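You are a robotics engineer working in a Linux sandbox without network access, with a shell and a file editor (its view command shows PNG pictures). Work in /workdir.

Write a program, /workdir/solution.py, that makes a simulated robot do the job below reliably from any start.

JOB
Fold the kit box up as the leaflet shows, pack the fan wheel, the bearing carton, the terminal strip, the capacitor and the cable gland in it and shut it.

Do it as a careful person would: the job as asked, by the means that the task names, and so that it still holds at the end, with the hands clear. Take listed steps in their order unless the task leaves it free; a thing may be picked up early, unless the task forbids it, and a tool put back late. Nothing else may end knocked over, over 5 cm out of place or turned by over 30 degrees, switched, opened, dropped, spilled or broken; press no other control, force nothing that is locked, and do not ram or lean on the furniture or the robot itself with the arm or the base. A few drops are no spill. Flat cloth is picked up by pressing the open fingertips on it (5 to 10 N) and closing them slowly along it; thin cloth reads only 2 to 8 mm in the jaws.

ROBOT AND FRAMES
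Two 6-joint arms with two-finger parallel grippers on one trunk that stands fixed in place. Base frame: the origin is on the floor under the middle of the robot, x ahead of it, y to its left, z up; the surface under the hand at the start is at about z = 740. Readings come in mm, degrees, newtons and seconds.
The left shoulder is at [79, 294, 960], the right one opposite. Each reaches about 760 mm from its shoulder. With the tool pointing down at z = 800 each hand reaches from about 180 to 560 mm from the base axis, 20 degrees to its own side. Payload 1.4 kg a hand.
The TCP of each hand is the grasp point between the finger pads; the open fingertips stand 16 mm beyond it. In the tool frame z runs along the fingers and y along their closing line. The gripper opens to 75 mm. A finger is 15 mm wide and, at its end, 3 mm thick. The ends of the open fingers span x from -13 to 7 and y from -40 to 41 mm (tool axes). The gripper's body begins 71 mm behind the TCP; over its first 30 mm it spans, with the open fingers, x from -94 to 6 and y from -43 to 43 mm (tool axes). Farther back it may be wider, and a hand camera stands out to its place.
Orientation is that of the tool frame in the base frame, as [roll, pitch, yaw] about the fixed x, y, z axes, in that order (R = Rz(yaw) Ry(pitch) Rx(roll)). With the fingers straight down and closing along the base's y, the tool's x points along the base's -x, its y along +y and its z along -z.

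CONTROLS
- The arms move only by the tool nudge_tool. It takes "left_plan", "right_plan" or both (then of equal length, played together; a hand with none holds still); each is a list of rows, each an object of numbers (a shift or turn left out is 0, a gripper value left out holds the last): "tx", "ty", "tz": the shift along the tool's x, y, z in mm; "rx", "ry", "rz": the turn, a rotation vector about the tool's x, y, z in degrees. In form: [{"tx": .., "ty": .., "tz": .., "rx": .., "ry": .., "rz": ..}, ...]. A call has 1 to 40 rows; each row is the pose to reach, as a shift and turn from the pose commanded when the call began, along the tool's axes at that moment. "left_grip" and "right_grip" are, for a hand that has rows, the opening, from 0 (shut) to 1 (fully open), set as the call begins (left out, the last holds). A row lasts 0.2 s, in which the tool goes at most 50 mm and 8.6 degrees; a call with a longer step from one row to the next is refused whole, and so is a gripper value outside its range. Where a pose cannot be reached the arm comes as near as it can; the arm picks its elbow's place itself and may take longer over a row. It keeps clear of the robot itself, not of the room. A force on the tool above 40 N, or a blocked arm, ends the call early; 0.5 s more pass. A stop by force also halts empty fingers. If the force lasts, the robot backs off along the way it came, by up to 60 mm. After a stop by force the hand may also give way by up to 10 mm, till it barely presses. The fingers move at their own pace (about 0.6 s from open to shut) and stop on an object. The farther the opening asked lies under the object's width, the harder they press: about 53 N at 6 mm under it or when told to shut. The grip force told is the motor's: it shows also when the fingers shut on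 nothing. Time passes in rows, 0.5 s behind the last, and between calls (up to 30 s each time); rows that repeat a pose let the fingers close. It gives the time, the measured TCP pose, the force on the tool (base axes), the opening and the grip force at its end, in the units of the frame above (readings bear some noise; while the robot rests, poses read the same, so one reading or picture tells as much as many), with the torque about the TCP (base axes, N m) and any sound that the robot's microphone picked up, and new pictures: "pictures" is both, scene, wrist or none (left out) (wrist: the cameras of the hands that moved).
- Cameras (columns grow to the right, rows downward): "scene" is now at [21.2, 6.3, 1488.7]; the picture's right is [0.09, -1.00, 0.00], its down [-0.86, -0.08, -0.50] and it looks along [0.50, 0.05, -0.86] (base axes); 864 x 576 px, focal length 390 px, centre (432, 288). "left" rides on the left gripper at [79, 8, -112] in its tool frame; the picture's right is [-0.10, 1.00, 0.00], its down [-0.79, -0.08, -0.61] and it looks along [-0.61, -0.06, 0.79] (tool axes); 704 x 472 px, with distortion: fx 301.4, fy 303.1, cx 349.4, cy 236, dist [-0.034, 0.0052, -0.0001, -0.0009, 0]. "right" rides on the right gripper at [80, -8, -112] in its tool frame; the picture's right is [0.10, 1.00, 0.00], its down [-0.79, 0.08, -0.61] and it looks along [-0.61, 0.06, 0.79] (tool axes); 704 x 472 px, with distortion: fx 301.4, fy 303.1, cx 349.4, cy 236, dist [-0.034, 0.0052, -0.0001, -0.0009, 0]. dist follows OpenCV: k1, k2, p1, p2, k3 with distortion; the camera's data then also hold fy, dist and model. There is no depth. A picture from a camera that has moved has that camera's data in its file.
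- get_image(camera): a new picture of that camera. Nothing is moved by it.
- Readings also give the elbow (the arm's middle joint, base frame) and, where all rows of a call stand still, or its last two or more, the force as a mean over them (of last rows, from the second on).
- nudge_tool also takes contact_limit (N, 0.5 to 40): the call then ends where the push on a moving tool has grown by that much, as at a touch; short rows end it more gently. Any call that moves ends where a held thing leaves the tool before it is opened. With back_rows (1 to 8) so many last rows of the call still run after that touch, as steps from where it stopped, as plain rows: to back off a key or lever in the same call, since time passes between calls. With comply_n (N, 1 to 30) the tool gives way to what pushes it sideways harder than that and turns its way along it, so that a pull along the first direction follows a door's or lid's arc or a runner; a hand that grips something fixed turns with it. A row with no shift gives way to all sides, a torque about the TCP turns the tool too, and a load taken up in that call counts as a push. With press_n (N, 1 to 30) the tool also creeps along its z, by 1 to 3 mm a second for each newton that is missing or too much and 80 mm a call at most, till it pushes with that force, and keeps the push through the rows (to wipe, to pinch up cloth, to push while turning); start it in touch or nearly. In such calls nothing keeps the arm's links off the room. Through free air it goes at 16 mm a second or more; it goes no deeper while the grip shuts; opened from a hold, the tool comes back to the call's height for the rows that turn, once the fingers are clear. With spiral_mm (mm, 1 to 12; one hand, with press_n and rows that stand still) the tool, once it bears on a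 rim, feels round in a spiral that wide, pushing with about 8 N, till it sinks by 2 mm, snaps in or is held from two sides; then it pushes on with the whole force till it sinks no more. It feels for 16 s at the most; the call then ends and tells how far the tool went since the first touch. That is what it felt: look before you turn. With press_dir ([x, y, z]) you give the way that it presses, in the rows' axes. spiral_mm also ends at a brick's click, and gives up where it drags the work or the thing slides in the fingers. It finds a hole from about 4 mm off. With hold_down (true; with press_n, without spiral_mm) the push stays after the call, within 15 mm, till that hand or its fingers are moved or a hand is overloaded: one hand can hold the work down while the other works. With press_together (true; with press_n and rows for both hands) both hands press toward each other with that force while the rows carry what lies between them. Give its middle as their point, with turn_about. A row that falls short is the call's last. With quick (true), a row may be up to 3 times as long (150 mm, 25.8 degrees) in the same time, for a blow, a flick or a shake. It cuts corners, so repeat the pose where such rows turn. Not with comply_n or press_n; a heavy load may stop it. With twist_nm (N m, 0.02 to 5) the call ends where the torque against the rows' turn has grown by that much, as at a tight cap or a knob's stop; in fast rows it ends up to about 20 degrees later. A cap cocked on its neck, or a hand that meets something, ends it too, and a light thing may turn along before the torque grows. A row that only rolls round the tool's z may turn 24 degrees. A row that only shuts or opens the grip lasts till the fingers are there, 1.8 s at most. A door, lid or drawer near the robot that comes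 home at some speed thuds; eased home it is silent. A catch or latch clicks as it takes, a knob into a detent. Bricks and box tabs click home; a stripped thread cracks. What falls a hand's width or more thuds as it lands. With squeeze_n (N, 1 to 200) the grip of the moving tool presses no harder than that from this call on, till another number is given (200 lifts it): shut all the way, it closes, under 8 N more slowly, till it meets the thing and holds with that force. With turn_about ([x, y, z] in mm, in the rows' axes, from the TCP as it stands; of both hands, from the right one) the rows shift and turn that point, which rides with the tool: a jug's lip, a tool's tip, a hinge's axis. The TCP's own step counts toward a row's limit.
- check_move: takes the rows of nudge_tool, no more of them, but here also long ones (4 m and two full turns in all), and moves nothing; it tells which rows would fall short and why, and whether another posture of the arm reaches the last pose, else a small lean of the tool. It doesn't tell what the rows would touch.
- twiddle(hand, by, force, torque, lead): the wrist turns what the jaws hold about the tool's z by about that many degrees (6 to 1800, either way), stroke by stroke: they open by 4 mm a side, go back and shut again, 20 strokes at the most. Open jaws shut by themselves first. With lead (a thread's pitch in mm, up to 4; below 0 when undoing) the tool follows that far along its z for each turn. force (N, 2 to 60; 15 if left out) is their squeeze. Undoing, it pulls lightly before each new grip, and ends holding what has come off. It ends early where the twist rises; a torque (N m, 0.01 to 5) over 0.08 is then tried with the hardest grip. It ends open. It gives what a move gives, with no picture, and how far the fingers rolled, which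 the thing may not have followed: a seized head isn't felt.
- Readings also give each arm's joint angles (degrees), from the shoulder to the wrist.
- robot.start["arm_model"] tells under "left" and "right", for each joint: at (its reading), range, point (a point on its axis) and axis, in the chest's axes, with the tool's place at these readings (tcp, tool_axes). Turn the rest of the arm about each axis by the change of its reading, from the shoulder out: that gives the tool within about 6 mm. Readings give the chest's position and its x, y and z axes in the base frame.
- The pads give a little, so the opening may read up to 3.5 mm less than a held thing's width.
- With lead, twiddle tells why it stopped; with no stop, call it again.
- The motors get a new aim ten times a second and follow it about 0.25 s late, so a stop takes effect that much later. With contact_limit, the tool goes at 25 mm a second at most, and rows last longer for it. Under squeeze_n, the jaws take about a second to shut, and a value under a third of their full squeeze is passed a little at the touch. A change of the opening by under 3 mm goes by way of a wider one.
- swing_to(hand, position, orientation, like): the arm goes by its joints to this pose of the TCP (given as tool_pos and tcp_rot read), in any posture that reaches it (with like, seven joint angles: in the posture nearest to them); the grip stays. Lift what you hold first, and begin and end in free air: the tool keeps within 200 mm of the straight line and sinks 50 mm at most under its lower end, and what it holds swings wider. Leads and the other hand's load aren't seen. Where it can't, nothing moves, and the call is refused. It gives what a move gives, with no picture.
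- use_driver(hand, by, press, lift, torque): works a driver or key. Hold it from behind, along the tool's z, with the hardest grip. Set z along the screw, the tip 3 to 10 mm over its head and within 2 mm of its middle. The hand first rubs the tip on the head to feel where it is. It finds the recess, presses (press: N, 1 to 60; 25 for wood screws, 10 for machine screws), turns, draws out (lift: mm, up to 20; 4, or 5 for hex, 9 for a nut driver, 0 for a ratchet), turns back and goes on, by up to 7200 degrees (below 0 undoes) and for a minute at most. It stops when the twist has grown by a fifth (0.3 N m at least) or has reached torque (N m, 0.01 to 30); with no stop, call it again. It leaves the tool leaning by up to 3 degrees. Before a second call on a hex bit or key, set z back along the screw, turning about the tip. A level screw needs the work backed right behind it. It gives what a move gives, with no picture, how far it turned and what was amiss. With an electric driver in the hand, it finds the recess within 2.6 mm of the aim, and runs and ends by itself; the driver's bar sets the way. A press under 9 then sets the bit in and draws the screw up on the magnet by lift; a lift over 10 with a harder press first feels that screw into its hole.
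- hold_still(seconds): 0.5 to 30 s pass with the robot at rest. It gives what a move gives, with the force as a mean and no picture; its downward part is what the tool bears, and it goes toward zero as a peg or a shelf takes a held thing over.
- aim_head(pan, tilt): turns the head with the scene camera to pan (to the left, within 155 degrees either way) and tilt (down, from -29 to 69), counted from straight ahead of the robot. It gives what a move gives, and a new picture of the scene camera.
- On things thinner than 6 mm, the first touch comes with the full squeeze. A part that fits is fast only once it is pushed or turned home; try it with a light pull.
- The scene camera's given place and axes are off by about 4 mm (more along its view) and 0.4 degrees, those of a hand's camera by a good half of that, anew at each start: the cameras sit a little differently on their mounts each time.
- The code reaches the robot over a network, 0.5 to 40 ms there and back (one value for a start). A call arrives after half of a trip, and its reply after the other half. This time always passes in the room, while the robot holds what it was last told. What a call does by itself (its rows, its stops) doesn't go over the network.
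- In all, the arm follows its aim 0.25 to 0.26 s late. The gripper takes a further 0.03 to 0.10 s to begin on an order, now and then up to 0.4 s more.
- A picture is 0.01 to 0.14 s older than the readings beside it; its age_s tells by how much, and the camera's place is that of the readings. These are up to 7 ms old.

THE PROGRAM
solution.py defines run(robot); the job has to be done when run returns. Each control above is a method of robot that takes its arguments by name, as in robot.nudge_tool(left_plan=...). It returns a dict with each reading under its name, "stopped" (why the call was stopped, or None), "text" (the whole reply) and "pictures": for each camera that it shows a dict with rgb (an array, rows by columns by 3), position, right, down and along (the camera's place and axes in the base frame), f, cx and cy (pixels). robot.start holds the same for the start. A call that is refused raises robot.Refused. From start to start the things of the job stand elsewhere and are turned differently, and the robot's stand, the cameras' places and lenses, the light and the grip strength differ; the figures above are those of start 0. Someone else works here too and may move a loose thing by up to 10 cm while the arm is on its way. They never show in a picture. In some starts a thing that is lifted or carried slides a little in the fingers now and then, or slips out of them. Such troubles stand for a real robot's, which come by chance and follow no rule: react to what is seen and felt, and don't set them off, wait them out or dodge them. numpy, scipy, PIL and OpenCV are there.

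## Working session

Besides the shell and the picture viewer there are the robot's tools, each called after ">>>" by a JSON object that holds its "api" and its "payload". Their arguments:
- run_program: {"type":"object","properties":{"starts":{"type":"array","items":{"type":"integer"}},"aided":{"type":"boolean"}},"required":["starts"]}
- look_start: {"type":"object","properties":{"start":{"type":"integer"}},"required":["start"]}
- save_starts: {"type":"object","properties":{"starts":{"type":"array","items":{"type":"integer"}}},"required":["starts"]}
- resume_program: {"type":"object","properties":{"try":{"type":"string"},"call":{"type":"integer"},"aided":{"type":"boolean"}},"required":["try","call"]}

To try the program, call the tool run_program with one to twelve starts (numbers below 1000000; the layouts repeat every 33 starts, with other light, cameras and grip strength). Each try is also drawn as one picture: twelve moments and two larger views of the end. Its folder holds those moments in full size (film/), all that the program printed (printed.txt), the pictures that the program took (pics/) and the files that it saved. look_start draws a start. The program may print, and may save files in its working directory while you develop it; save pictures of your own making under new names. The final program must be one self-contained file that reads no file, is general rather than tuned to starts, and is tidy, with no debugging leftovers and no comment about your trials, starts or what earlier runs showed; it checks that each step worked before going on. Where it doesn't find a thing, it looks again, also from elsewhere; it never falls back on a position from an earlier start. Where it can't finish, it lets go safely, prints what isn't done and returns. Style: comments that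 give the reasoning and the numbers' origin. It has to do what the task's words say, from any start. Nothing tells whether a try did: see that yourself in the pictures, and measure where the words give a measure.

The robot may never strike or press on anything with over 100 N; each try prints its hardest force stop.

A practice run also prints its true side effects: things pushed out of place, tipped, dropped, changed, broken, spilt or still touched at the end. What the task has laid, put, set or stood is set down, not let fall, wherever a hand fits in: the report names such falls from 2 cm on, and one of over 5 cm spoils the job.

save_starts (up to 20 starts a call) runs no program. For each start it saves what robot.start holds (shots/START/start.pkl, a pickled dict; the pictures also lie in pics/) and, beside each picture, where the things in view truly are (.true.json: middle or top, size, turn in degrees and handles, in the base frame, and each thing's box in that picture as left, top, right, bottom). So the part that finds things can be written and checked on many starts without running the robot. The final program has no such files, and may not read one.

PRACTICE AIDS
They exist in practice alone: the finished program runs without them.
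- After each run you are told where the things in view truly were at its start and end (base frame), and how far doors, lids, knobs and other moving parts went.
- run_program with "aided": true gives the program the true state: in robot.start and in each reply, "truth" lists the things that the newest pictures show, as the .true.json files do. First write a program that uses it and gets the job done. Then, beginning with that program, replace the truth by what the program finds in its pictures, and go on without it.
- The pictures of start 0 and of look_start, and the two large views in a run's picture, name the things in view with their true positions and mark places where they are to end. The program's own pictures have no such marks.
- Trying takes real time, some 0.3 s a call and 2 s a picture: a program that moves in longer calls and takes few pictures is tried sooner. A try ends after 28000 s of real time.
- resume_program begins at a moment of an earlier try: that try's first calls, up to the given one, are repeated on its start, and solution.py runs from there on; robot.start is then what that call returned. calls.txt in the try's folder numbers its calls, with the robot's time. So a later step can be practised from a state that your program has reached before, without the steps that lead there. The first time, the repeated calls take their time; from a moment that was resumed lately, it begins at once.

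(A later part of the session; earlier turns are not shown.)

>>> {"api": "run_program", "payload": {"starts": [3]}}

```text
start 3: the program ran to its end; ended at 8 s after 16 calls; force stops 0; side effects: none; picture: runs/005_start3/film.png
truly, at the start (base frame, mm): kit box middle [462.0, 6.0, 741.0], turned -89.0 degrees; fan wheel middle [411.0, -340.0, 749.0], turned -49.0 degrees; kit box inside top [463.0, 6.0, 743.0], turned -89.0 degrees; bearing carton middle [491.0, 304.0, 748.0], turned -169.0 degrees; terminal strip middle [527.0, 231.0, 751.0], turned -17.0 degrees; capacitor middle [379.0, 235.0, 749.0], turned 110.0 degrees; cable gland middle [660.0, -314.0, 751.0], turned -69.0 degrees; kit box right front ear middle [372.0, -129.0, 741.0], turned to -0.0 degrees (shut 90.0, open 0.0); kit box inner wall middle [321.0, 4.0, 741.0], turned to -0.0 degrees (shut 90.0, open 0.0); kit box wall top middle [347.0, 4.0, 741.0], turned to -0.0 degrees (shut 90.0, open 0.0); kit box front wall middle [372.0, 5.0, 741.0], turned to -0.0 degrees (shut 90.0, open 0.0); kit box right side middle [464.0, -128.0, 741.0], turned to 0.0 degrees (shut 90.0, open 0.0); kit box right back ear middle [553.0, -126.0, 741.0], turned to 0.0 degrees (shut 90.0, open 0.0); kit box left front ear middle [368.0, 139.0, 741.0], turned to -0.0 degrees (shut 90.0, open 0.0); kit box back wall middle [551.0, 8.0, 741.0], turned to -0.0 degrees (shut 90.0, open 0.0); kit box left side middle [459.0, 140.0, 741.0], turned to 0.0 degrees (shut 90.0, open 0.0)
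truly, at the end (base frame, mm): kit box middle [462.0, 6.0, 741.0], turned -89.0 degrees; fan wheel middle [411.0, -340.0, 749.0], turned -49.0 degrees; kit box inside top [463.0, 6.0, 743.0], turned -89.0 degrees; bearing carton middle [491.0, 304.0, 748.0], turned -169.0 degrees; terminal strip middle [527.0, 231.0, 751.0], turned -17.0 degrees; capacitor middle [379.0, 235.0, 749.0], turned 110.0 degrees; cable gland middle [660.0, -314.0, 751.0], turned -69.0 degrees; kit box right front ear middle [372.0, -129.0, 741.0], turned to -0.0 degrees (shut 90.0, open 0.0); kit box right side middle [464.0, -128.0, 741.0], turned to 0.0 degrees (shut 90.0, open 0.0); kit box front wall middle [372.0, 5.0, 741.0], turned to -0.0 degrees (shut 90.0, open 0.0); kit box wall top middle [347.0, 4.0, 741.0], turned to -0.0 degrees (shut 90.0, open 0.0); kit box inner wall middle [321.0, 4.0, 741.0], turned to -0.0 degrees (shut 90.0, open 0.0); kit box right back ear middle [553.0, -126.0, 741.0], turned to 0.0 degrees (shut 90.0, open 0.0); kit box back wall middle [551.0, 8.0, 741.0], turned to -0.0 degrees (shut 90.0, open 0.0); kit box right lid wing middle [640.0, -114.0, 741.0], turned to 0.0 degrees (shut 90.0, open 0.0); kit box left front ear middle [368.0, 139.0, 741.0], turned to -0.0 degrees (shut 90.0, open 0.0)
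truly, parts that move: kit box right front ear turns from 90 (shut) to 0 (open) degrees: -0 at the start, -0 to -0 on the way, -0 at the end; kit box inner wall turns from 90 (shut) to 0 (open) degrees: -0 at the start, -0 to -0 on the way, -0 at the end; kit box wall top turns from 90 (shut) to 0 (open) degrees: -0 at the start, -0 to -0 on the way, -0 at the end; kit box front wall turns from 90 (shut) to 0 (open) degrees: -0 at the start, -0 to -0 on the way, -0 at the end; kit box right side turns from 90 (shut) to 0 (open) degrees: 0 at the start, 0 to 0 on the way, 0 at the end; kit box right back ear turns from 90 (shut) to 0 (open) degrees: 0 at the start, 0 to 0 on the way, 0 at the end; kit box left front ear turns from 90 (shut) to 0 (open) degrees: -0 at the start, -0 to -0 on the way, -0 at the end; kit box back wall turns from 90 (shut) to 0 (open) degrees: -0 at the start, -0 to -0 on the way, -0 at the end
it found no way there; nothing moved
it found no way there; nothing moved
it found no way there; nothing moved
```

```bash
cd /workdir && ls runs/005_start3/pics/*.png && python3 -c "
import cv2,glob,numpy as np
fs=sorted(glob.glob('runs/005_start3/pics/*right.png'))[1:]
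ims=[cv2.imread(f)[::-1,::-1] for f in fs]
while len(ims)%2: ims.append(ims[0]*0)
cv2.imwrite('pics/a.png',np.vstack([np.hstack(ims[i:i+2]) for i in range(0,len(ims),2)]))
"
```

```text
runs/005_start3/pics/000_left.png
runs/005_start3/pics/000_right.png
runs/005_start3/pics/000_scene.png
runs/005_start3/pics/003_right.png
runs/005_start3/pics/005_right.png
runs/005_start3/pics/007_right.png
runs/005_start3/pics/010_right.png
runs/005_start3/pics/012_right.png
runs/005_start3/pics/014_right.png
```

View /workdir/pics/a.png

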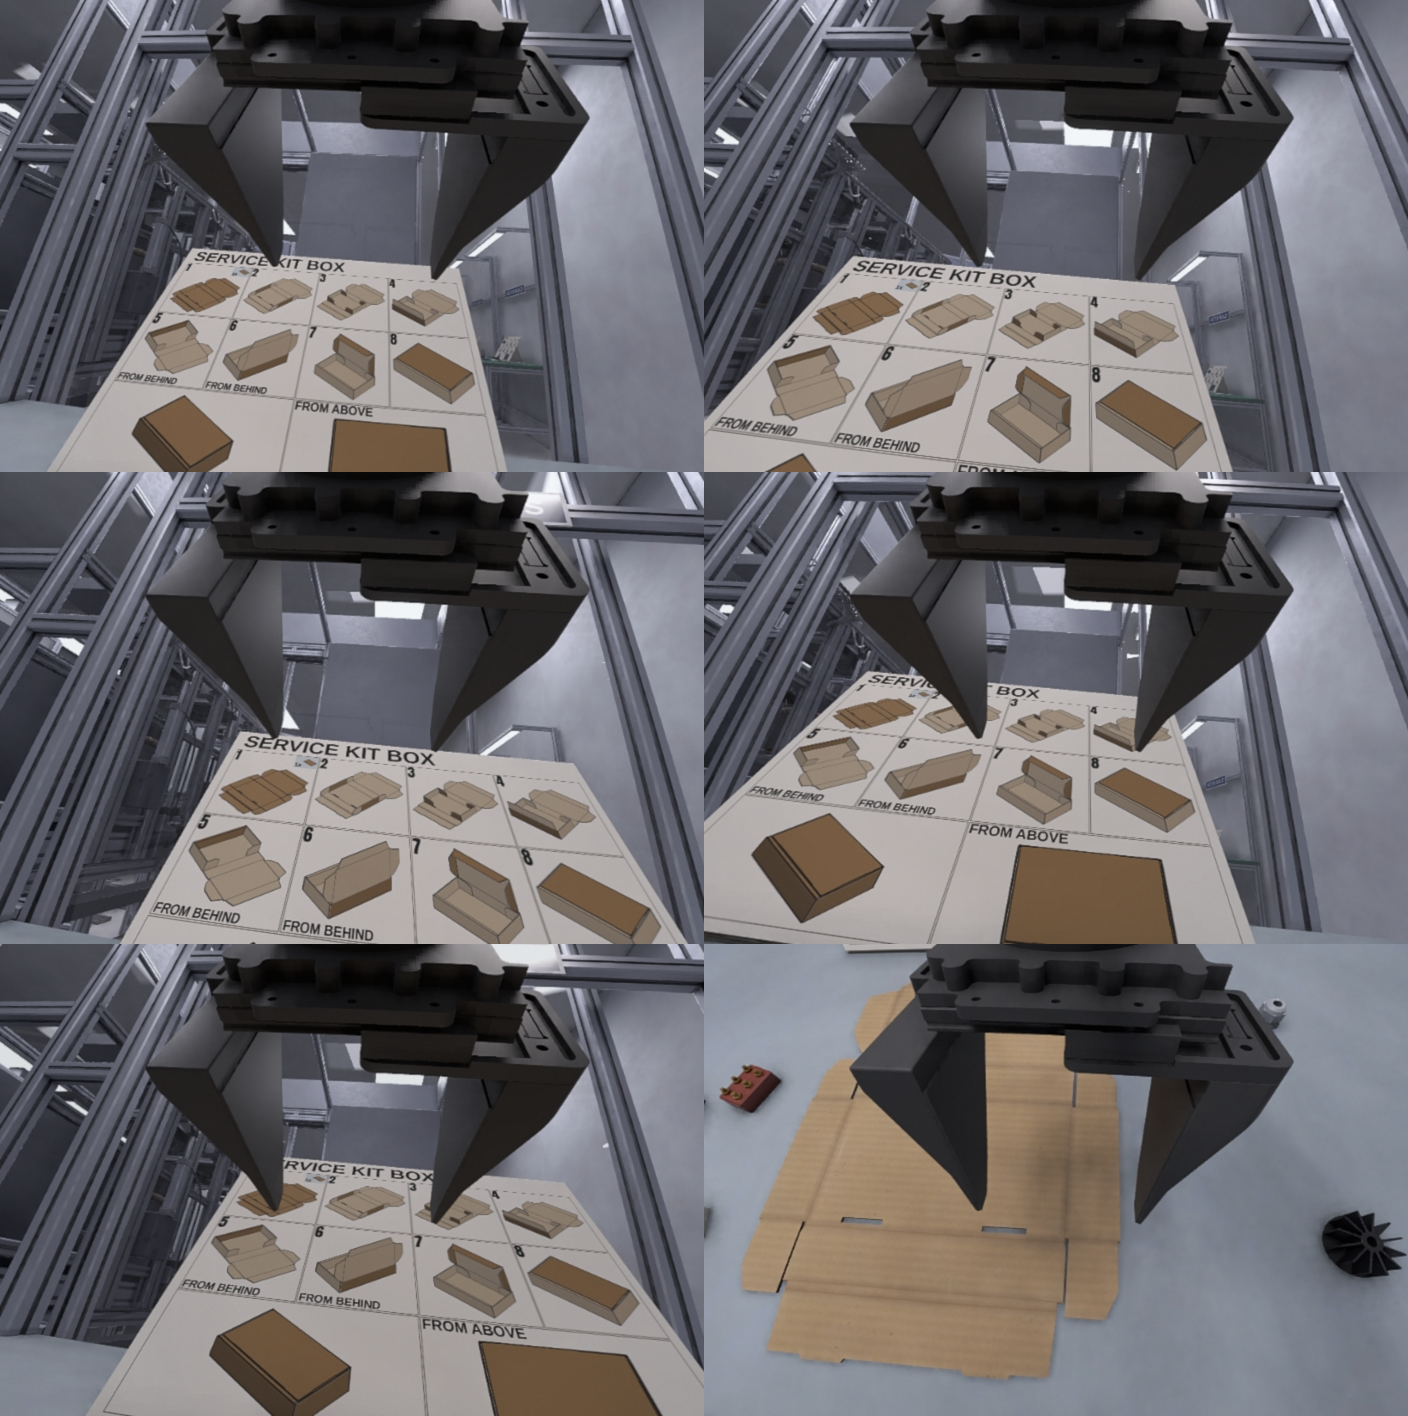

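```bash
cd /workdir && python3 -c "
import cv2,glob,numpy as np
a=cv2.imread('runs/005_start3/pics/005_right.png')[::-1,::-1][250:472,20:540]
b=cv2.imread('runs/005_start3/pics/007_right.png')[::-1,::-1][250:472,150:670]
cv2.imwrite('pics/a.png',cv2.resize(np.vstack([a,b]),None,fx=3,fy=3,interpolation=cv2.INTER_LANCZOS4))
"
```

```text
(no output)
```

View /workdir/pics/a.png

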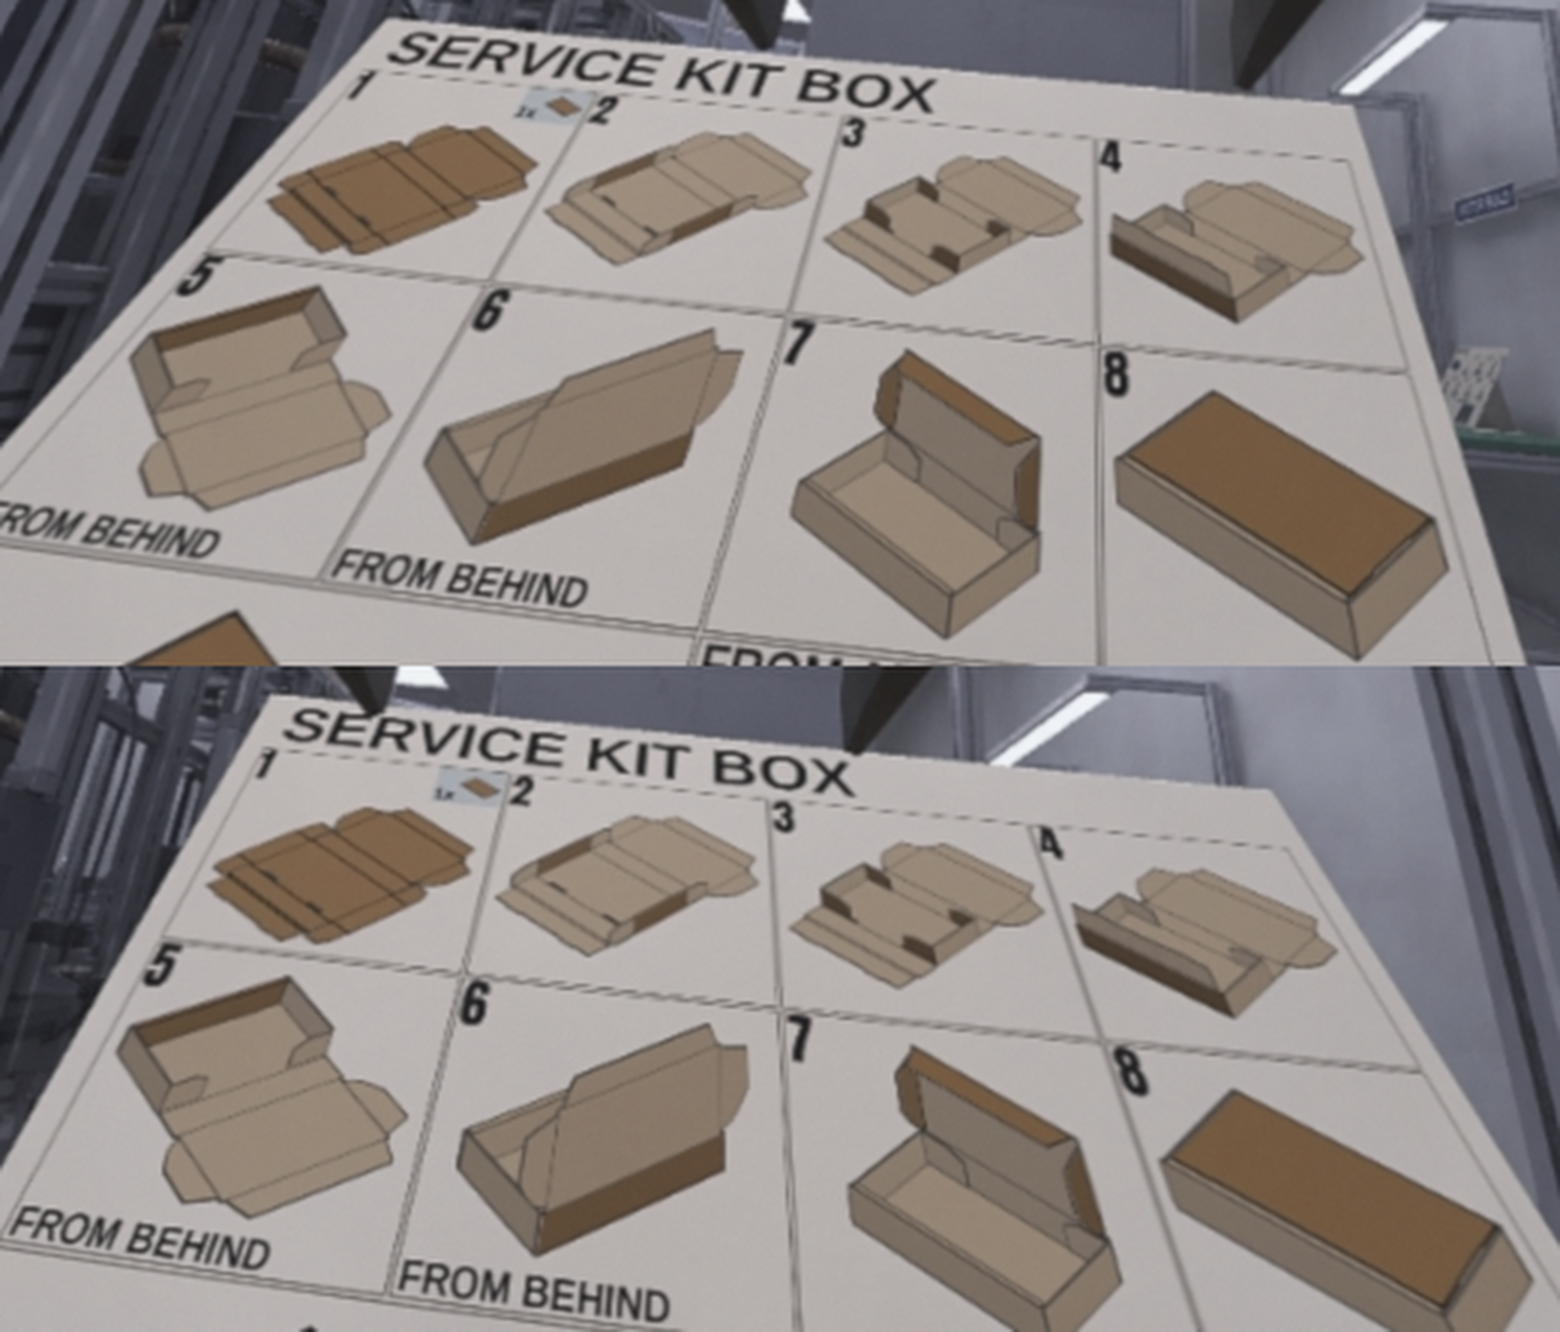

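```bash
cd /workdir && pip list 2>/dev/null | head -40; which gcc g++ cc clang; cat > dev/geom.py <<'E'
import json,glob,pickle,numpy as np,collections
acc=collections.defaultdict(list); Z=[]
poses={}
for s in range(33):
    T={}
    for c in ['scene','left','right']:
        for t in json.load(open(f'shots/{s}/pics/000_{c}.true.json'))['things']: T[t['name']]=t
    b=T['kit box']; Z.append(b['foot_top_z'][0])
    a=np.radians(b['yaw']+90); R=np.array([[np.cos(a),-np.sin(a)],[np.sin(a),np.cos(a)]])
    c=np.array(b['centre'][:2])
    poses[s]=(c.tolist(),b['yaw']+90)
    for n,t in T.items():
        if n.startswith('kit box '):
            for k in ['centre','pivot','top']:
                if k in t: acc[n,k].append(np.r_[R.T@(np.array(t[k][:2])-c),t[k][2]])
            if 'handles' in t: acc[n,'handle'].append(np.r_[R.T@(np.array(t['handles'][0][:2])-c),0])
        elif n!='kit box': acc[n,'size'].append(t['size'])
print(set(Z))
for k in sorted(acc): print(k,len(acc[k]),np.round(np.mean(acc[k],0),1),np.round(np.std(acc[k],0),1))
st=[pickle.load(open(f'shots/{s}/start.pkl','rb')) for s in range(33)]
print([round(s['pictures']['scene']['f']) for s in st]); print([round(s['pictures']['left']['f']) for s in st]); print(set(tuple(np.round(s['chest position'],-1)) for s in st)); print([s['pictures']['scene']['position'].round().tolist() for s in st[:8]])
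print([s['pictures']['left']['dist'].tolist() for s in st[:4]],[s['pictures']['scene'].get('dist') for s in st[:4]])
E
python3 dev/geom.py
```

```text
{740.0}
('bearing carton', 'size') 33 [40. 40. 17.] [0. 0. 0.]
('cable gland', 'size') 33 [27. 27. 23.] [0. 0. 0.]
('capacitor', 'size') 33 [51. 28. 18.] [0. 0. 0.]
('fan wheel', 'size') 32 [50. 50. 18.] [0. 0. 0.]
('kit box back wall', 'centre') 23 [ 8.93e+01 -2.00e-01  7.41e+02] [0.3 0.5 0. ]
('kit box back wall', 'pivot') 23 [ 6.65e+01 -3.00e-01  7.41e+02] [0.4 0.4 0. ]
('kit box front wall', 'centre') 26 [-8.93e+01  1.00e-01  7.41e+02] [0.4 0.5 0. ]
('kit box front wall', 'pivot') 26 [-66.6   0.  741. ] [0.5 0.5 0. ]
('kit box inner wall', 'centre') 24 [-1.404e+02  2.000e-01  7.410e+02] [0.4 0.7 0. ]
('kit box inner wall', 'handle') 24 [-154.6    0.2    0. ] [0.3 0.8 0. ]
('kit box inner wall', 'pivot') 24 [-1.185e+02  1.000e-01  7.410e+02] [0.4 0.6 0. ]
('kit box inside', 'top') 33 [1.70e+00 1.00e-01 7.43e+02] [0.5 0.4 0. ]
('kit box left back ear', 'centre') 17 [ 88.6 133.8 741. ] [0.7 0.5 0. ]
('kit box left back ear', 'handle') 17 [107.6 124.7   0. ] [0.8 0.6 0. ]
('kit box left back ear', 'pivot') 17 [ 63.2 134.6 741. ] [0.7 0.4 0. ]
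('kit box left front ear', 'centre') 22 [-91.7 134.1 741. ] [0.7 0.6 0. ]
('kit box left front ear', 'handle') 22 [-113.9  124.8    0. ] [0.7 0.7 0. ]
('kit box left front ear', 'pivot') 22 [-63.1 134.7 741. ] [0.7 0.5 0. ]
('kit box left lid wing', 'centre') 8 [176.  123.2 741. ] [0.6 0.5 0. ]
('kit box left lid wing', 'handle') 8 [186.4 135.6   0. ] [0.6 0.7 0. ]
('kit box left lid wing', 'pivot') 8 [173.5 106.6 741. ] [0.6 0.7 0. ]
('kit box left side', 'centre') 23 [1.00e-01 1.34e+02 7.41e+02] [0.7 0.3 0. ]
('kit box left side', 'pivot') 23 [  0.  111.5 741. ] [0.6 0.4 0. ]
('kit box lid', 'centre') 8 [173.6  -0.  741. ] [0.3 0.6 0. ]
('kit box lid', 'pivot') 8 [ 1.117e+02 -2.000e-01  7.410e+02] [0.4 0.7 0. ]
('kit box lid flap', 'centre') 4 [ 2.528e+02 -2.000e-01  7.410e+02] [0.3 0.9 0. ]
('kit box lid flap', 'handle') 4 [263.8  -0.4   0. ] [0.4 1.1 0. ]
('kit box lid flap', 'pivot') 4 [ 2.346e+02 -4.000e-01  7.410e+02] [0.2 0.9 0. ]
('kit box right back ear', 'centre') 28 [  88.5 -134.1  741. ] [0.6 0.4 0. ]
('kit box right back ear', 'handle') 28 [ 107.6 -129.9    0. ] [0.6 0.6 0. ]
('kit box right back ear', 'pivot') 28 [  63.1 -134.9  741. ] [0.7 0.4 0. ]
('kit box right front ear', 'centre') 30 [ -92.  -133.9  741. ] [0.7 0.5 0. ]
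('kit box right front ear', 'handle') 30 [-114.2 -129.6    0. ] [0.7 0.6 0. ]
('kit box right front ear', 'pivot') 30 [ -63.4 -134.7  741. ] [0.6 0.5 0. ]
('kit box right lid wing', 'centre') 14 [ 176.  -123.9  741. ] [0.7 0.9 0. ]
('kit box right lid wing', 'handle') 14 [ 186.2 -136.3    0. ] [0.7 0.8 0. ]
('kit box right lid wing', 'pivot') 14 [ 173.3 -107.2  741. ] [0.7 0.9 0. ]
('kit box right side', 'centre') 29 [-2.000e-01 -1.343e+02  7.410e+02] [0.7 0.4 0. ]
('kit box right side', 'pivot') 29 [-2.000e-01 -1.114e+02  7.410e+02] [0.7 0.4 0. ]
('kit box wall top', 'centre') 25 [-1.151e+02  1.000e-01  7.410e+02] [0.3 0.6 0. ]
('kit box wall top', 'pivot') 25 [-1.116e+02  2.000e-01  7.410e+02] [0.4 0.6 0. ]
('terminal strip', 'size') 33 [46. 30. 22.] [0. 0. 0.]
[390, 443, 442, 347, 353, 329, 349, 360, 368, 409, 427, 409, 347, 372, 379, 414, 361, 374, 341, 434, 367, 360, 407, 403, 432, 349, 407, 341, 336, 391, 352, 418, 363]
[301, 301, 301, 301, 301, 301, 301, 301, 301, 301, 301, 301, 301, 301, 301, 301, 301, 301, 301, 301, 301, 301, 301, 301, 301, 301, 301, 301, 301, 301, 301, 301, 301]
{(np.float64(-0.0), np.float64(-0.0), np.float64(960.0))}
[[21.0, 6.0, 1489.0], [23.0, -18.0, 1492.0], [19.0, -5.0, 1486.0], [30.0, 4.0, 1498.0], [20.0, -8.0, 1488.0], [22.0, 4.0, 1490.0], [24.0, 4.0, 1492.0], [9.0, -12.0, 1479.0]]
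[[-0.034, 0.0052, -0.0001, -0.0009, 0.0], [-0.034, 0.0052, -0.0001, -0.0009, 0.0], [-0.034, 0.0052, -0.0001, -0.0009, 0.0], [-0.034, 0.0052, -0.0001, -0.0009, 0.0]] [None, None, None, None]which: no gcc in (/usr/local/sbin:/usr/local/bin:/usr/sbin:/usr/bin:/sbin:/bin)
which: no g++ in (/usr/local/sbin:/usr/local/bin:/usr/sbin:/usr/bin:/sbin:/bin)
which: no cc in (/usr/local/sbin:/usr/local/bin:/usr/sbin:/usr/bin:/sbin:/bin)
which: no clang in (/usr/local/sbin:/usr/local/bin:/usr/sbin:/usr/bin:/sbin:/bin)
```

```bash
cd /workdir && cat > dev/util.py <<'E'
import json,glob,pickle,numpy as np,cv2
def truth(s):
    T={}
    for c in ['scene','left','right']:
        for t in json.load(open(f'/workdir/shots/{s}/pics/000_{c}.true.json'))['things']: T[t['name']]=t
    return T
def start(s): return pickle.load(open(f'/workdir/shots/{s}/start.pkl','rb'))
def loadpic(f):
    c=json.load(open(f.replace('.png','.json')))
    c={k:(np.array(v) if isinstance(v,list) else v) for k,v in c.items()}
    c['rgb']=cv2.imread(f)[:,:,::-1].copy(); return c
def proj(c,P):
    d=np.asarray(P,float)-c['position']
    z=d@c['along']; x=d@c['right']/z; y=d@c['down']/z
    if 'dist' in c:
        k1,k2,p1,p2,k3=c['dist']; r2=x*x+y*y; g=1+k1*r2+k2*r2*r2
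        x,y=x*g+2*p1*x*y+p2*(r2+2*x*x),y*g+p1*(r2+2*y*y)+2*p2*x*y
    return np.stack([c['f']*x+c['cx'],c.get('fy',c['f'])*y+c['cy']],-1)
E
cat > dev/rect.py <<'E'
import sys; sys.path.insert(0,'dev')
from util import *
S=3.0
u,v=np.meshgrid(np.arange(-185,290,1/S),np.arange(175,-175,-1/S))
def rect(c,cen,yaw):
    a=np.radians(yaw); P=np.stack([cen[0]+u*np.cos(a)-v*np.sin(a),cen[1]+u*np.sin(a)+v*np.cos(a),u*0+743],-1)
    p=proj(c,P).astype(np.float32)
    return cv2.remap(c['rgb'],p[...,0]-.5,p[...,1]-.5,cv2.INTER_CUBIC)
def m(im):
    im=im.astype(np.float32); return np.clip((im[...,0]-im[...,2])/(im.sum(-1)+30)*6,0,1).astype(np.float32)
ref=rect(loadpic('runs/004_start3/pics/003_scene.png'),[462.3,6.2],1.1)
ims=[ref]
for s in range(33):
    b=truth(s)['kit box']; im=rect(start(s)['pictures']['scene'],b['centre'],b['yaw']+90)
    A=cv2.resize(m(ref),None,fx=.25,fy=.25,interpolation=cv2.INTER_AREA);B=cv2.resize(m(im),None,fx=.25,fy=.25,interpolation=cv2.INTER_AREA)
    ok=cv2.erode((im.max(-1)>75).astype(np.uint8),np.ones((25,25)))
    try:
        cc,W=cv2.findTransformECC(A,B,np.eye(2,3,dtype=np.float32),cv2.MOTION_EUCLIDEAN,(3,100,1e-6),cv2.resize(ok,B.shape[::-1]),5)
    except: continue
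    W[:,2]*=4
    print(s,round(cc,2),np.round(W[:,2]/S,1),end='; ')
    if cc>.9: ims.append(cv2.warpAffine(im,W,im.shape[1::-1],flags=cv2.INTER_LINEAR|cv2.WARP_INVERSE_MAP))
med=np.median(np.array(ims),0).astype(np.uint8)
cv2.imwrite('dev/blank_med.png',med[:,:,::-1])
out=med[:,:,::-1].copy()
for x in range(-180,290,20):
    cv2.putText(out,str(x),(int((x+185)*S)-12,20),0,.45,(0,0,255),1); cv2.line(out,(int((x+185)*S),22),(int((x+185)*S),34),(0,0,255))
for y in range(-160,170,20):
    cv2.putText(out,str(y),(0,int((175-y)*S)),0,.45,(0,0,255),1)
cv2.imwrite('pics/a.png',out)
E
python3 dev/rect.py
```

```text
0 1.0 [1.5 1.8]; 1 1.0 [14.7 13.6]; 2 0.97 [ 7.4 -7.8]; 3 0.99 [-0.1  0.6]; 4 1.0 [8.4 0.2]; 5 0.96 [ 7.3 -2.7]; 6 0.99 [-0.6 -3.6]; 7 0.99 [4.3 3.6]; 8 0.97 [12.3  1.9]; 9 1.0 [14.1  3.3]; 10 0.95 [14.   7.8]; 11 1.0 [1.8 7.6]; 12 1.0 [ 4.7 -2.1]; 13 1.0 [13.8  6.4]; 14 0.98 [0.9 1.9]; 15 0.98 [-4.3  6.7]; 16 1.0 [12.1 -5.2]; 17 0.99 [ 4.2 -4. ]; 18 0.96 [ 7.1 -2.7]; 19 0.99 [12.4 -0.7]; 20 0.9 [11.8  1.6]; 21 0.94 [13.1  0.9]; 22 0.99 [-4.5 -1.9]; 23 0.99 [-4.7  2.8]; 24 1.0 [ 3.1 -0.5]; 25 0.99 [ 3.1 10.8]; 26 0.99 [11.9  4.1]; 27 0.99 [5.5 2.7]; 28 0.99 [7.8 7.7]; 29 0.99 [12.6 -5.5]; 30 0.97 [ 2.5 -2.7]; 31 0.91 [7.4 0. ]; 32 0.98 [ 1.3 -1.8]; 
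```

View /workdir/pics/a.png

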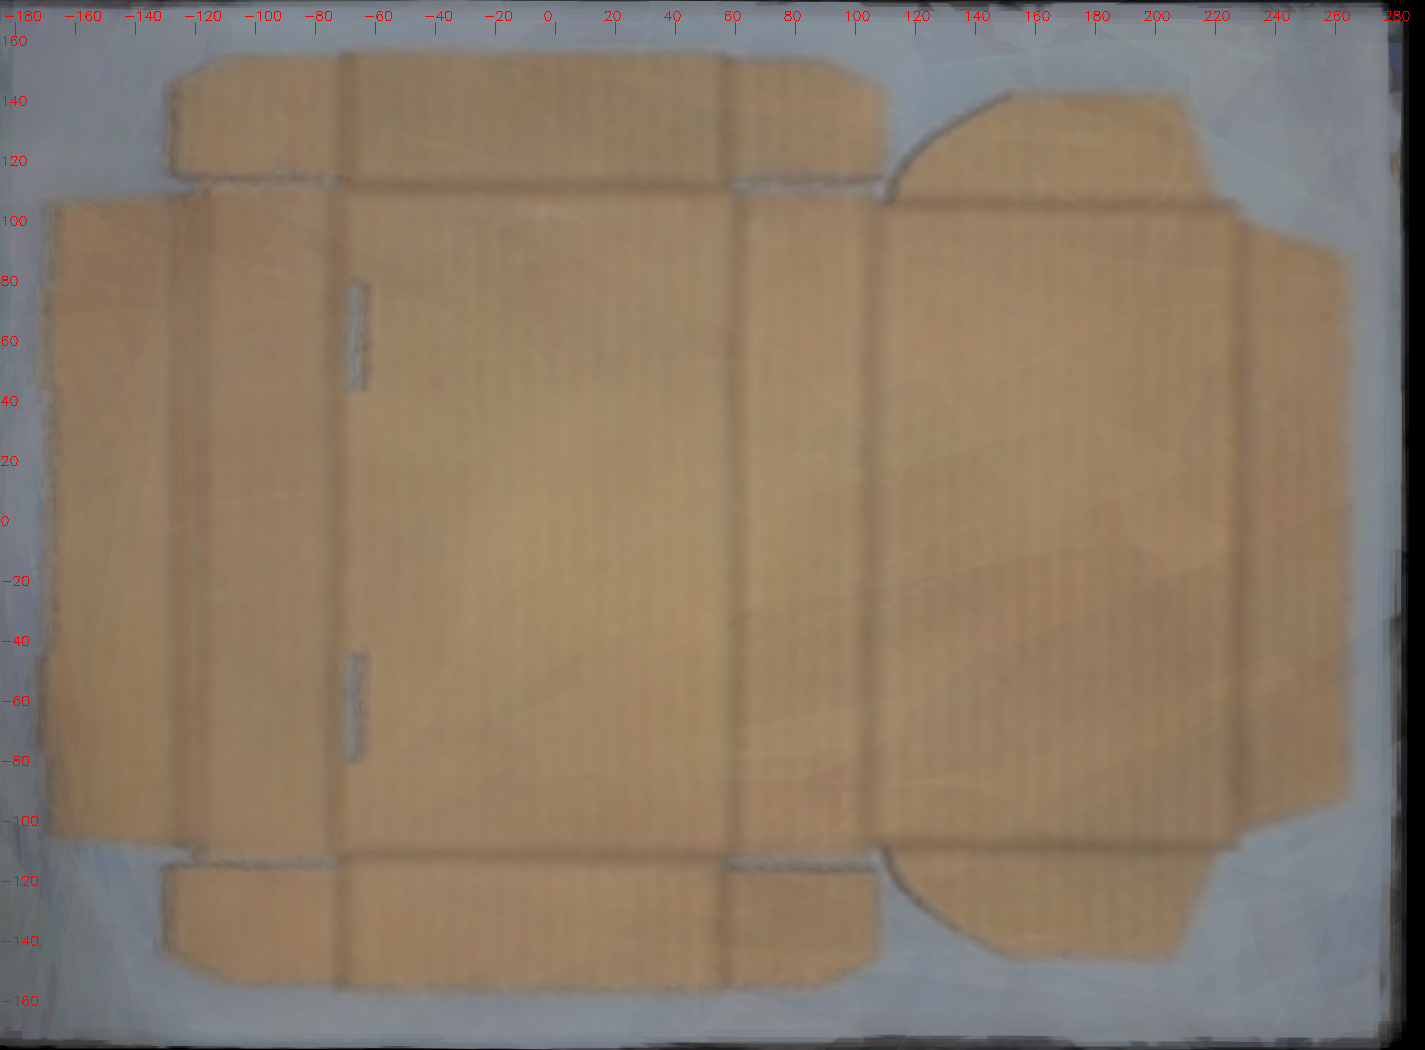

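```bash
cd /workdir && cat > dev/kin.py <<'E'
import numpy as np
from scipy.spatial.transform import Rotation as Rot
def rv(v): return Rot.from_rotvec(v,degrees=True).as_matrix()
def T4(R=None,p=None):
    T=np.eye(4)
    if R is not None: T[:3,:3]=R
    if p is not None: T[:3,3]=p
    return T
DOWN=np.diag([-1.,1,-1])
J=[0,1,3,4,5,6]
class Chain:
    def __init__(s,m,chest):
        s.q0=np.array(m['at'])[J]; s.rng=np.array(m['range'])[J]
        s.pt=np.array(m['point'])[J]+chest; ax=np.array(m['axis'])[J]; s.ax=ax/np.linalg.norm(ax,axis=1)[:,None]
        s.T0=T4(Rot.from_matrix(np.array(m['tool_axes']).T).as_matrix(),np.array(m['tcp'])+chest)
    def fk(s,q,full=False):
        T=np.eye(4); P=[];A=[]
        for i in range(6):
            P.append(T[:3,:3]@s.pt[i]+T[:3,3]); a=s.ax[i]; A.append(T[:3,:3]@a)
            th=np.radians(q[i]-s.q0[i]); K=np.array([[0,-a[2],a[1]],[a[2],0,-a[0]],[-a[1],a[0],0]])
            R=np.eye(3)+np.sin(th)*K+(1-np.cos(th))*K@K
            T=T@T4(R,s.pt[i]-R@s.pt[i])
        T=T@s.T0
        return (T,np.array(P),np.array(A)) if full else T
    def ik(s,T,q=None):
        q=s.q0.copy() if q is None else np.array(q,float)
        for _ in range(60):
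            F,P,A=s.fk(q,True)
            e=np.r_[T[:3,3]-F[:3,3],200*Rot.from_matrix(T[:3,:3]@F[:3,:3].T).as_rotvec()]
            if np.abs(e).max()<.05: break
            Jm=np.vstack([np.cross(A,F[:3,3]-P).T,200*A.T])
            d=np.degrees(np.linalg.solve(Jm.T@Jm+100*np.eye(6),Jm.T@e))
            q=np.clip(q+d*min(1,25/np.abs(d).max()),s.rng[:,0],s.rng[:,1])
        return q,np.linalg.norm(e)
E
cat > solution.py <<'E'
import numpy as np, pickle
from scipy.spatial.transform import Rotation as Rot
def rpy(R): return Rot.from_matrix(R).as_euler('xyz',degrees=True).tolist()
def rv(v): return Rot.from_rotvec(v,degrees=True).as_matrix()
D=np.diag([-1.,1,-1])
def run(robot):
    log=[]
    rng=np.random.default_rng(1)
    b=[t for t in robot.start['truth'] if t['name']=='kit box'][0]['centre']
    robot.swing_to(hand='left',position=[300,480,980],orientation=[180,0,180])
    robot.swing_to(hand='right',position=[300,-480,980],orientation=[180,0,180])
    r=robot.aim_head(pan=0,tilt=60); log.append(('scene',None,r))
    for h,s in (('right',-1),('left',1)):
        for i in range(18):
            for k in range(20):
                p=[b[0]+rng.uniform(-130,60),b[1]+s*rng.uniform(-20,170),rng.uniform(790,880)]
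                R=rv([rng.uniform(-25,25),rng.uniform(-25,15),0])@rv([0,0,-s*rng.uniform(-20,120)])@D
                try:
                    r=robot.swing_to(hand=h,position=p,orientation=rpy(R)); break
                except robot.Refused as e: pass
            r=robot.nudge_tool(**{h+'_plan':[{}],h+'_grip':1.0 if i%3 else 0.0},pictures='wrist')
            log.append((h,(p,R),r))
        robot.swing_to(hand=h,position=[300,s*480,980],orientation=[180,0,180])
    pickle.dump((robot.start,log),open('log.pkl','wb'))
E
```

```text
(no output)
```

>>> {"api": "run_program", "payload": {"starts": [3,24], "aided": true}}

```text
start 3: the program ran to its end; ended at 85 s after 88 calls; force stops 0; side effects: none; picture: runs/006_start3/film.png
truly, at the start (base frame, mm): kit box middle [462.0, 6.0, 741.0], turned -89.0 degrees; fan wheel middle [411.0, -340.0, 749.0], turned -49.0 degrees; kit box inside top [463.0, 6.0, 743.0], turned -89.0 degrees; bearing carton middle [491.0, 304.0, 748.0], turned -169.0 degrees; terminal strip middle [527.0, 231.0, 751.0], turned -17.0 degrees; capacitor middle [379.0, 235.0, 749.0], turned 110.0 degrees; cable gland middle [660.0, -314.0, 751.0], turned -69.0 degrees; kit box right front ear middle [372.0, -129.0, 741.0], turned to -0.0 degrees (shut 90.0, open 0.0); kit box inner wall middle [321.0, 4.0, 741.0], turned to -0.0 degrees (shut 90.0, open 0.0); kit box wall top middle [347.0, 4.0, 741.0], turned to -0.0 degrees (shut 90.0, open 0.0); kit box front wall middle [372.0, 5.0, 741.0], turned to -0.0 degrees (shut 90.0, open 0.0); kit box right side middle [464.0, -128.0, 741.0], turned to 0.0 degrees (shut 90.0, open 0.0); kit box right back ear middle [553.0, -126.0, 741.0], turned to 0.0 degrees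 (shut 90.0, open 0.0); kit box left front ear middle [368.0, 139.0, 741.0], turned to -0.0 degrees (shut 90.0, open 0.0); kit box back wall middle [551.0, 8.0, 741.0], turned to -0.0 degrees (shut 90.0, open 0.0); kit box left side middle [459.0, 140.0, 741.0], turned to 0.0 degrees (shut 90.0, open 0.0)
truly, at the end (base frame, mm): kit box middle [462.0, 6.0, 741.0], turned -89.0 degrees; fan wheel middle [411.0, -340.0, 749.0], turned -49.0 degrees; kit box inside top [463.0, 6.0, 743.0], turned -89.0 degrees; bearing carton middle [491.0, 304.0, 748.0], turned -169.0 degrees; terminal strip middle [527.0, 231.0, 751.0], turned -17.0 degrees; capacitor middle [379.0, 235.0, 749.0], turned 110.0 degrees; cable gland middle [660.0, -314.0, 751.0], turned -69.0 degrees; kit box left front ear middle [368.0, 139.0, 741.0], turned to -0.0 degrees (shut 90.0, open 0.0); kit box right front ear middle [372.0, -129.0, 741.0], turned to -0.0 degrees (shut 90.0, open 0.0); kit box left side middle [459.0, 140.0, 741.0], turned to 0.0 degrees (shut 90.0, open 0.0)
truly, parts that move: kit box right front ear turns from 90 (shut) to 0 (open) degrees: -0 at the start, -0 to -0 on the way, -0 at the end; kit box inner wall turns from 90 (shut) to 0 (open) degrees: -0 at the start, -0 to -0 on the way, -0 at the end; kit box wall top turns from 90 (shut) to 0 (open) degrees: -0 at the start, -0 to -0 on the way, -0 at the end; kit box front wall turns from 90 (shut) to 0 (open) degrees: -0 at the start, -0 to -0 on the way, -0 at the end; kit box right side turns from 90 (shut) to 0 (open) degrees: 0 at the start, 0 to 0 on the way, 0 at the end; kit box right back ear turns from 90 (shut) to 0 (open) degrees: 0 at the start, 0 to 0 on the way, 0 at the end; kit box left front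 ear turns from 90 (shut) to 0 (open) degrees: -0 at the start, -0 to -0 on the way, -0 at the end; kit box back wall turns from 90 (shut) to 0 (open) degrees: -0 at the start, -0 to -0 on the way, -0 at the end

start 24: the program ran to its end; ended at 86 s after 83 calls; force stops 0; side effects: none; picture: runs/006_start24/film.png
truly, at the start (base frame, mm): kit box middle [432.0, -49.0, 741.0], turned -102.0 degrees; fan wheel middle [413.0, -278.0, 749.0], turned 116.0 degrees; kit box inside top [434.0, -49.0, 743.0], turned -102.0 degrees; bearing carton middle [393.0, 166.0, 748.0], turned -161.0 degrees; terminal strip middle [513.0, 188.0, 751.0], turned -127.0 degrees; capacitor middle [420.0, 260.0, 749.0], turned -102.0 degrees; cable gland middle [552.0, -279.0, 751.0], turned 13.0 degrees; kit box left front ear middle [371.0, 101.0, 741.0], turned to -0.0 degrees (shut 90.0, open 0.0); kit box left side middle [460.0, 82.0, 741.0], turned to 0.0 degrees (shut 90.0, open 0.0); kit box wall top middle [319.0, -25.0, 741.0], turned to -0.0 degrees (shut 90.0, open 0.0); kit box inner wall middle [295.0, -19.0, 741.0], turned to -0.0 degrees (shut 90.0, open 0.0); kit box front wall middle [345.0, -30.0, 741.0], turned to -0.0 degrees (shut 90.0, open 0.0); kit box left back ear middle [547.0, 63.0, 741.0], turned to 0.0 degrees (shut 90.0, open 0.0); kit box back wall middle [519.0, -68.0, 741.0], turned to -0.0 degrees (shut 90.0, open 0.0); kit box left lid wing middle [630.0, 35.0, 741.0], turned to 0.0 degrees (shut 90.0, open 0.0); kit box right front ear middle [314.0, -161.0, 741.0], turned to -0.0 degrees (shut 90.0, open 0.0)
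truly, at the end (base frame, mm): kit box middle [432.0, -49.0, 741.0], turned -102.0 degrees; fan wheel middle [413.0, -278.0, 749.0], turned 116.0 degrees; kit box inside top [434.0, -49.0, 743.0], turned -102.0 degrees; bearing carton middle [393.0, 166.0, 748.0], turned -161.0 degrees; terminal strip middle [513.0, 188.0, 751.0], turned -127.0 degrees; capacitor middle [420.0, 260.0, 749.0], turned -102.0 degrees; cable gland middle [552.0, -279.0, 751.0], turned 13.0 degrees; kit box right side middle [404.0, -180.0, 741.0], turned to 0.0 degrees (shut 90.0, open 0.0); kit box right front ear middle [314.0, -161.0, 741.0], turned to -0.0 degrees (shut 90.0, open 0.0); kit box right back ear middle [490.0, -199.0, 741.0], turned to 0.0 degrees (shut 90.0, open 0.0)
truly, parts that move: kit box left front ear turns from 90 (shut) to 0 (open) degrees: -0 at the start, -0 to -0 on the way, -0 at the end; kit box left side turns from 90 (shut) to 0 (open) degrees: 0 at the start, 0 to 0 on the way, 0 at the end; kit box wall top turns from 90 (shut) to 0 (open) degrees: -0 at the start, -0 to -0 on the way, -0 at the end; kit box inner wall turns from 90 (shut) to 0 (open) degrees: -0 at the start, -0 to -0 on the way, -0 at the end; kit box front wall turns from 90 (shut) to 0 (open) degrees: -0 at the start, -0 to -0 on the way, -0 at the end; kit box left back ear turns from 90 (shut) to 0 (open) degrees: 0 at the start, 0 to 0 on the way, 0 at the end; kit box back wall turns from 90 (shut) to 0 (open) degrees: -0 at the start, -0 to -0 on the way, -0 at the end; kit box left lid wing turns from 90 (shut) to 0 (open) degrees: 0 at the start, 0 to 0 on the way, 0 at the end
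```

```bash
cd /workdir; ls runs runs/*start24
```

```text
runs:
002_start1
004_start3
005_start3
006_start24
006_start3

runs/006_start24:
calls.txt
film
film.png
log.pkl
pics
printed.txt
solution.py
```

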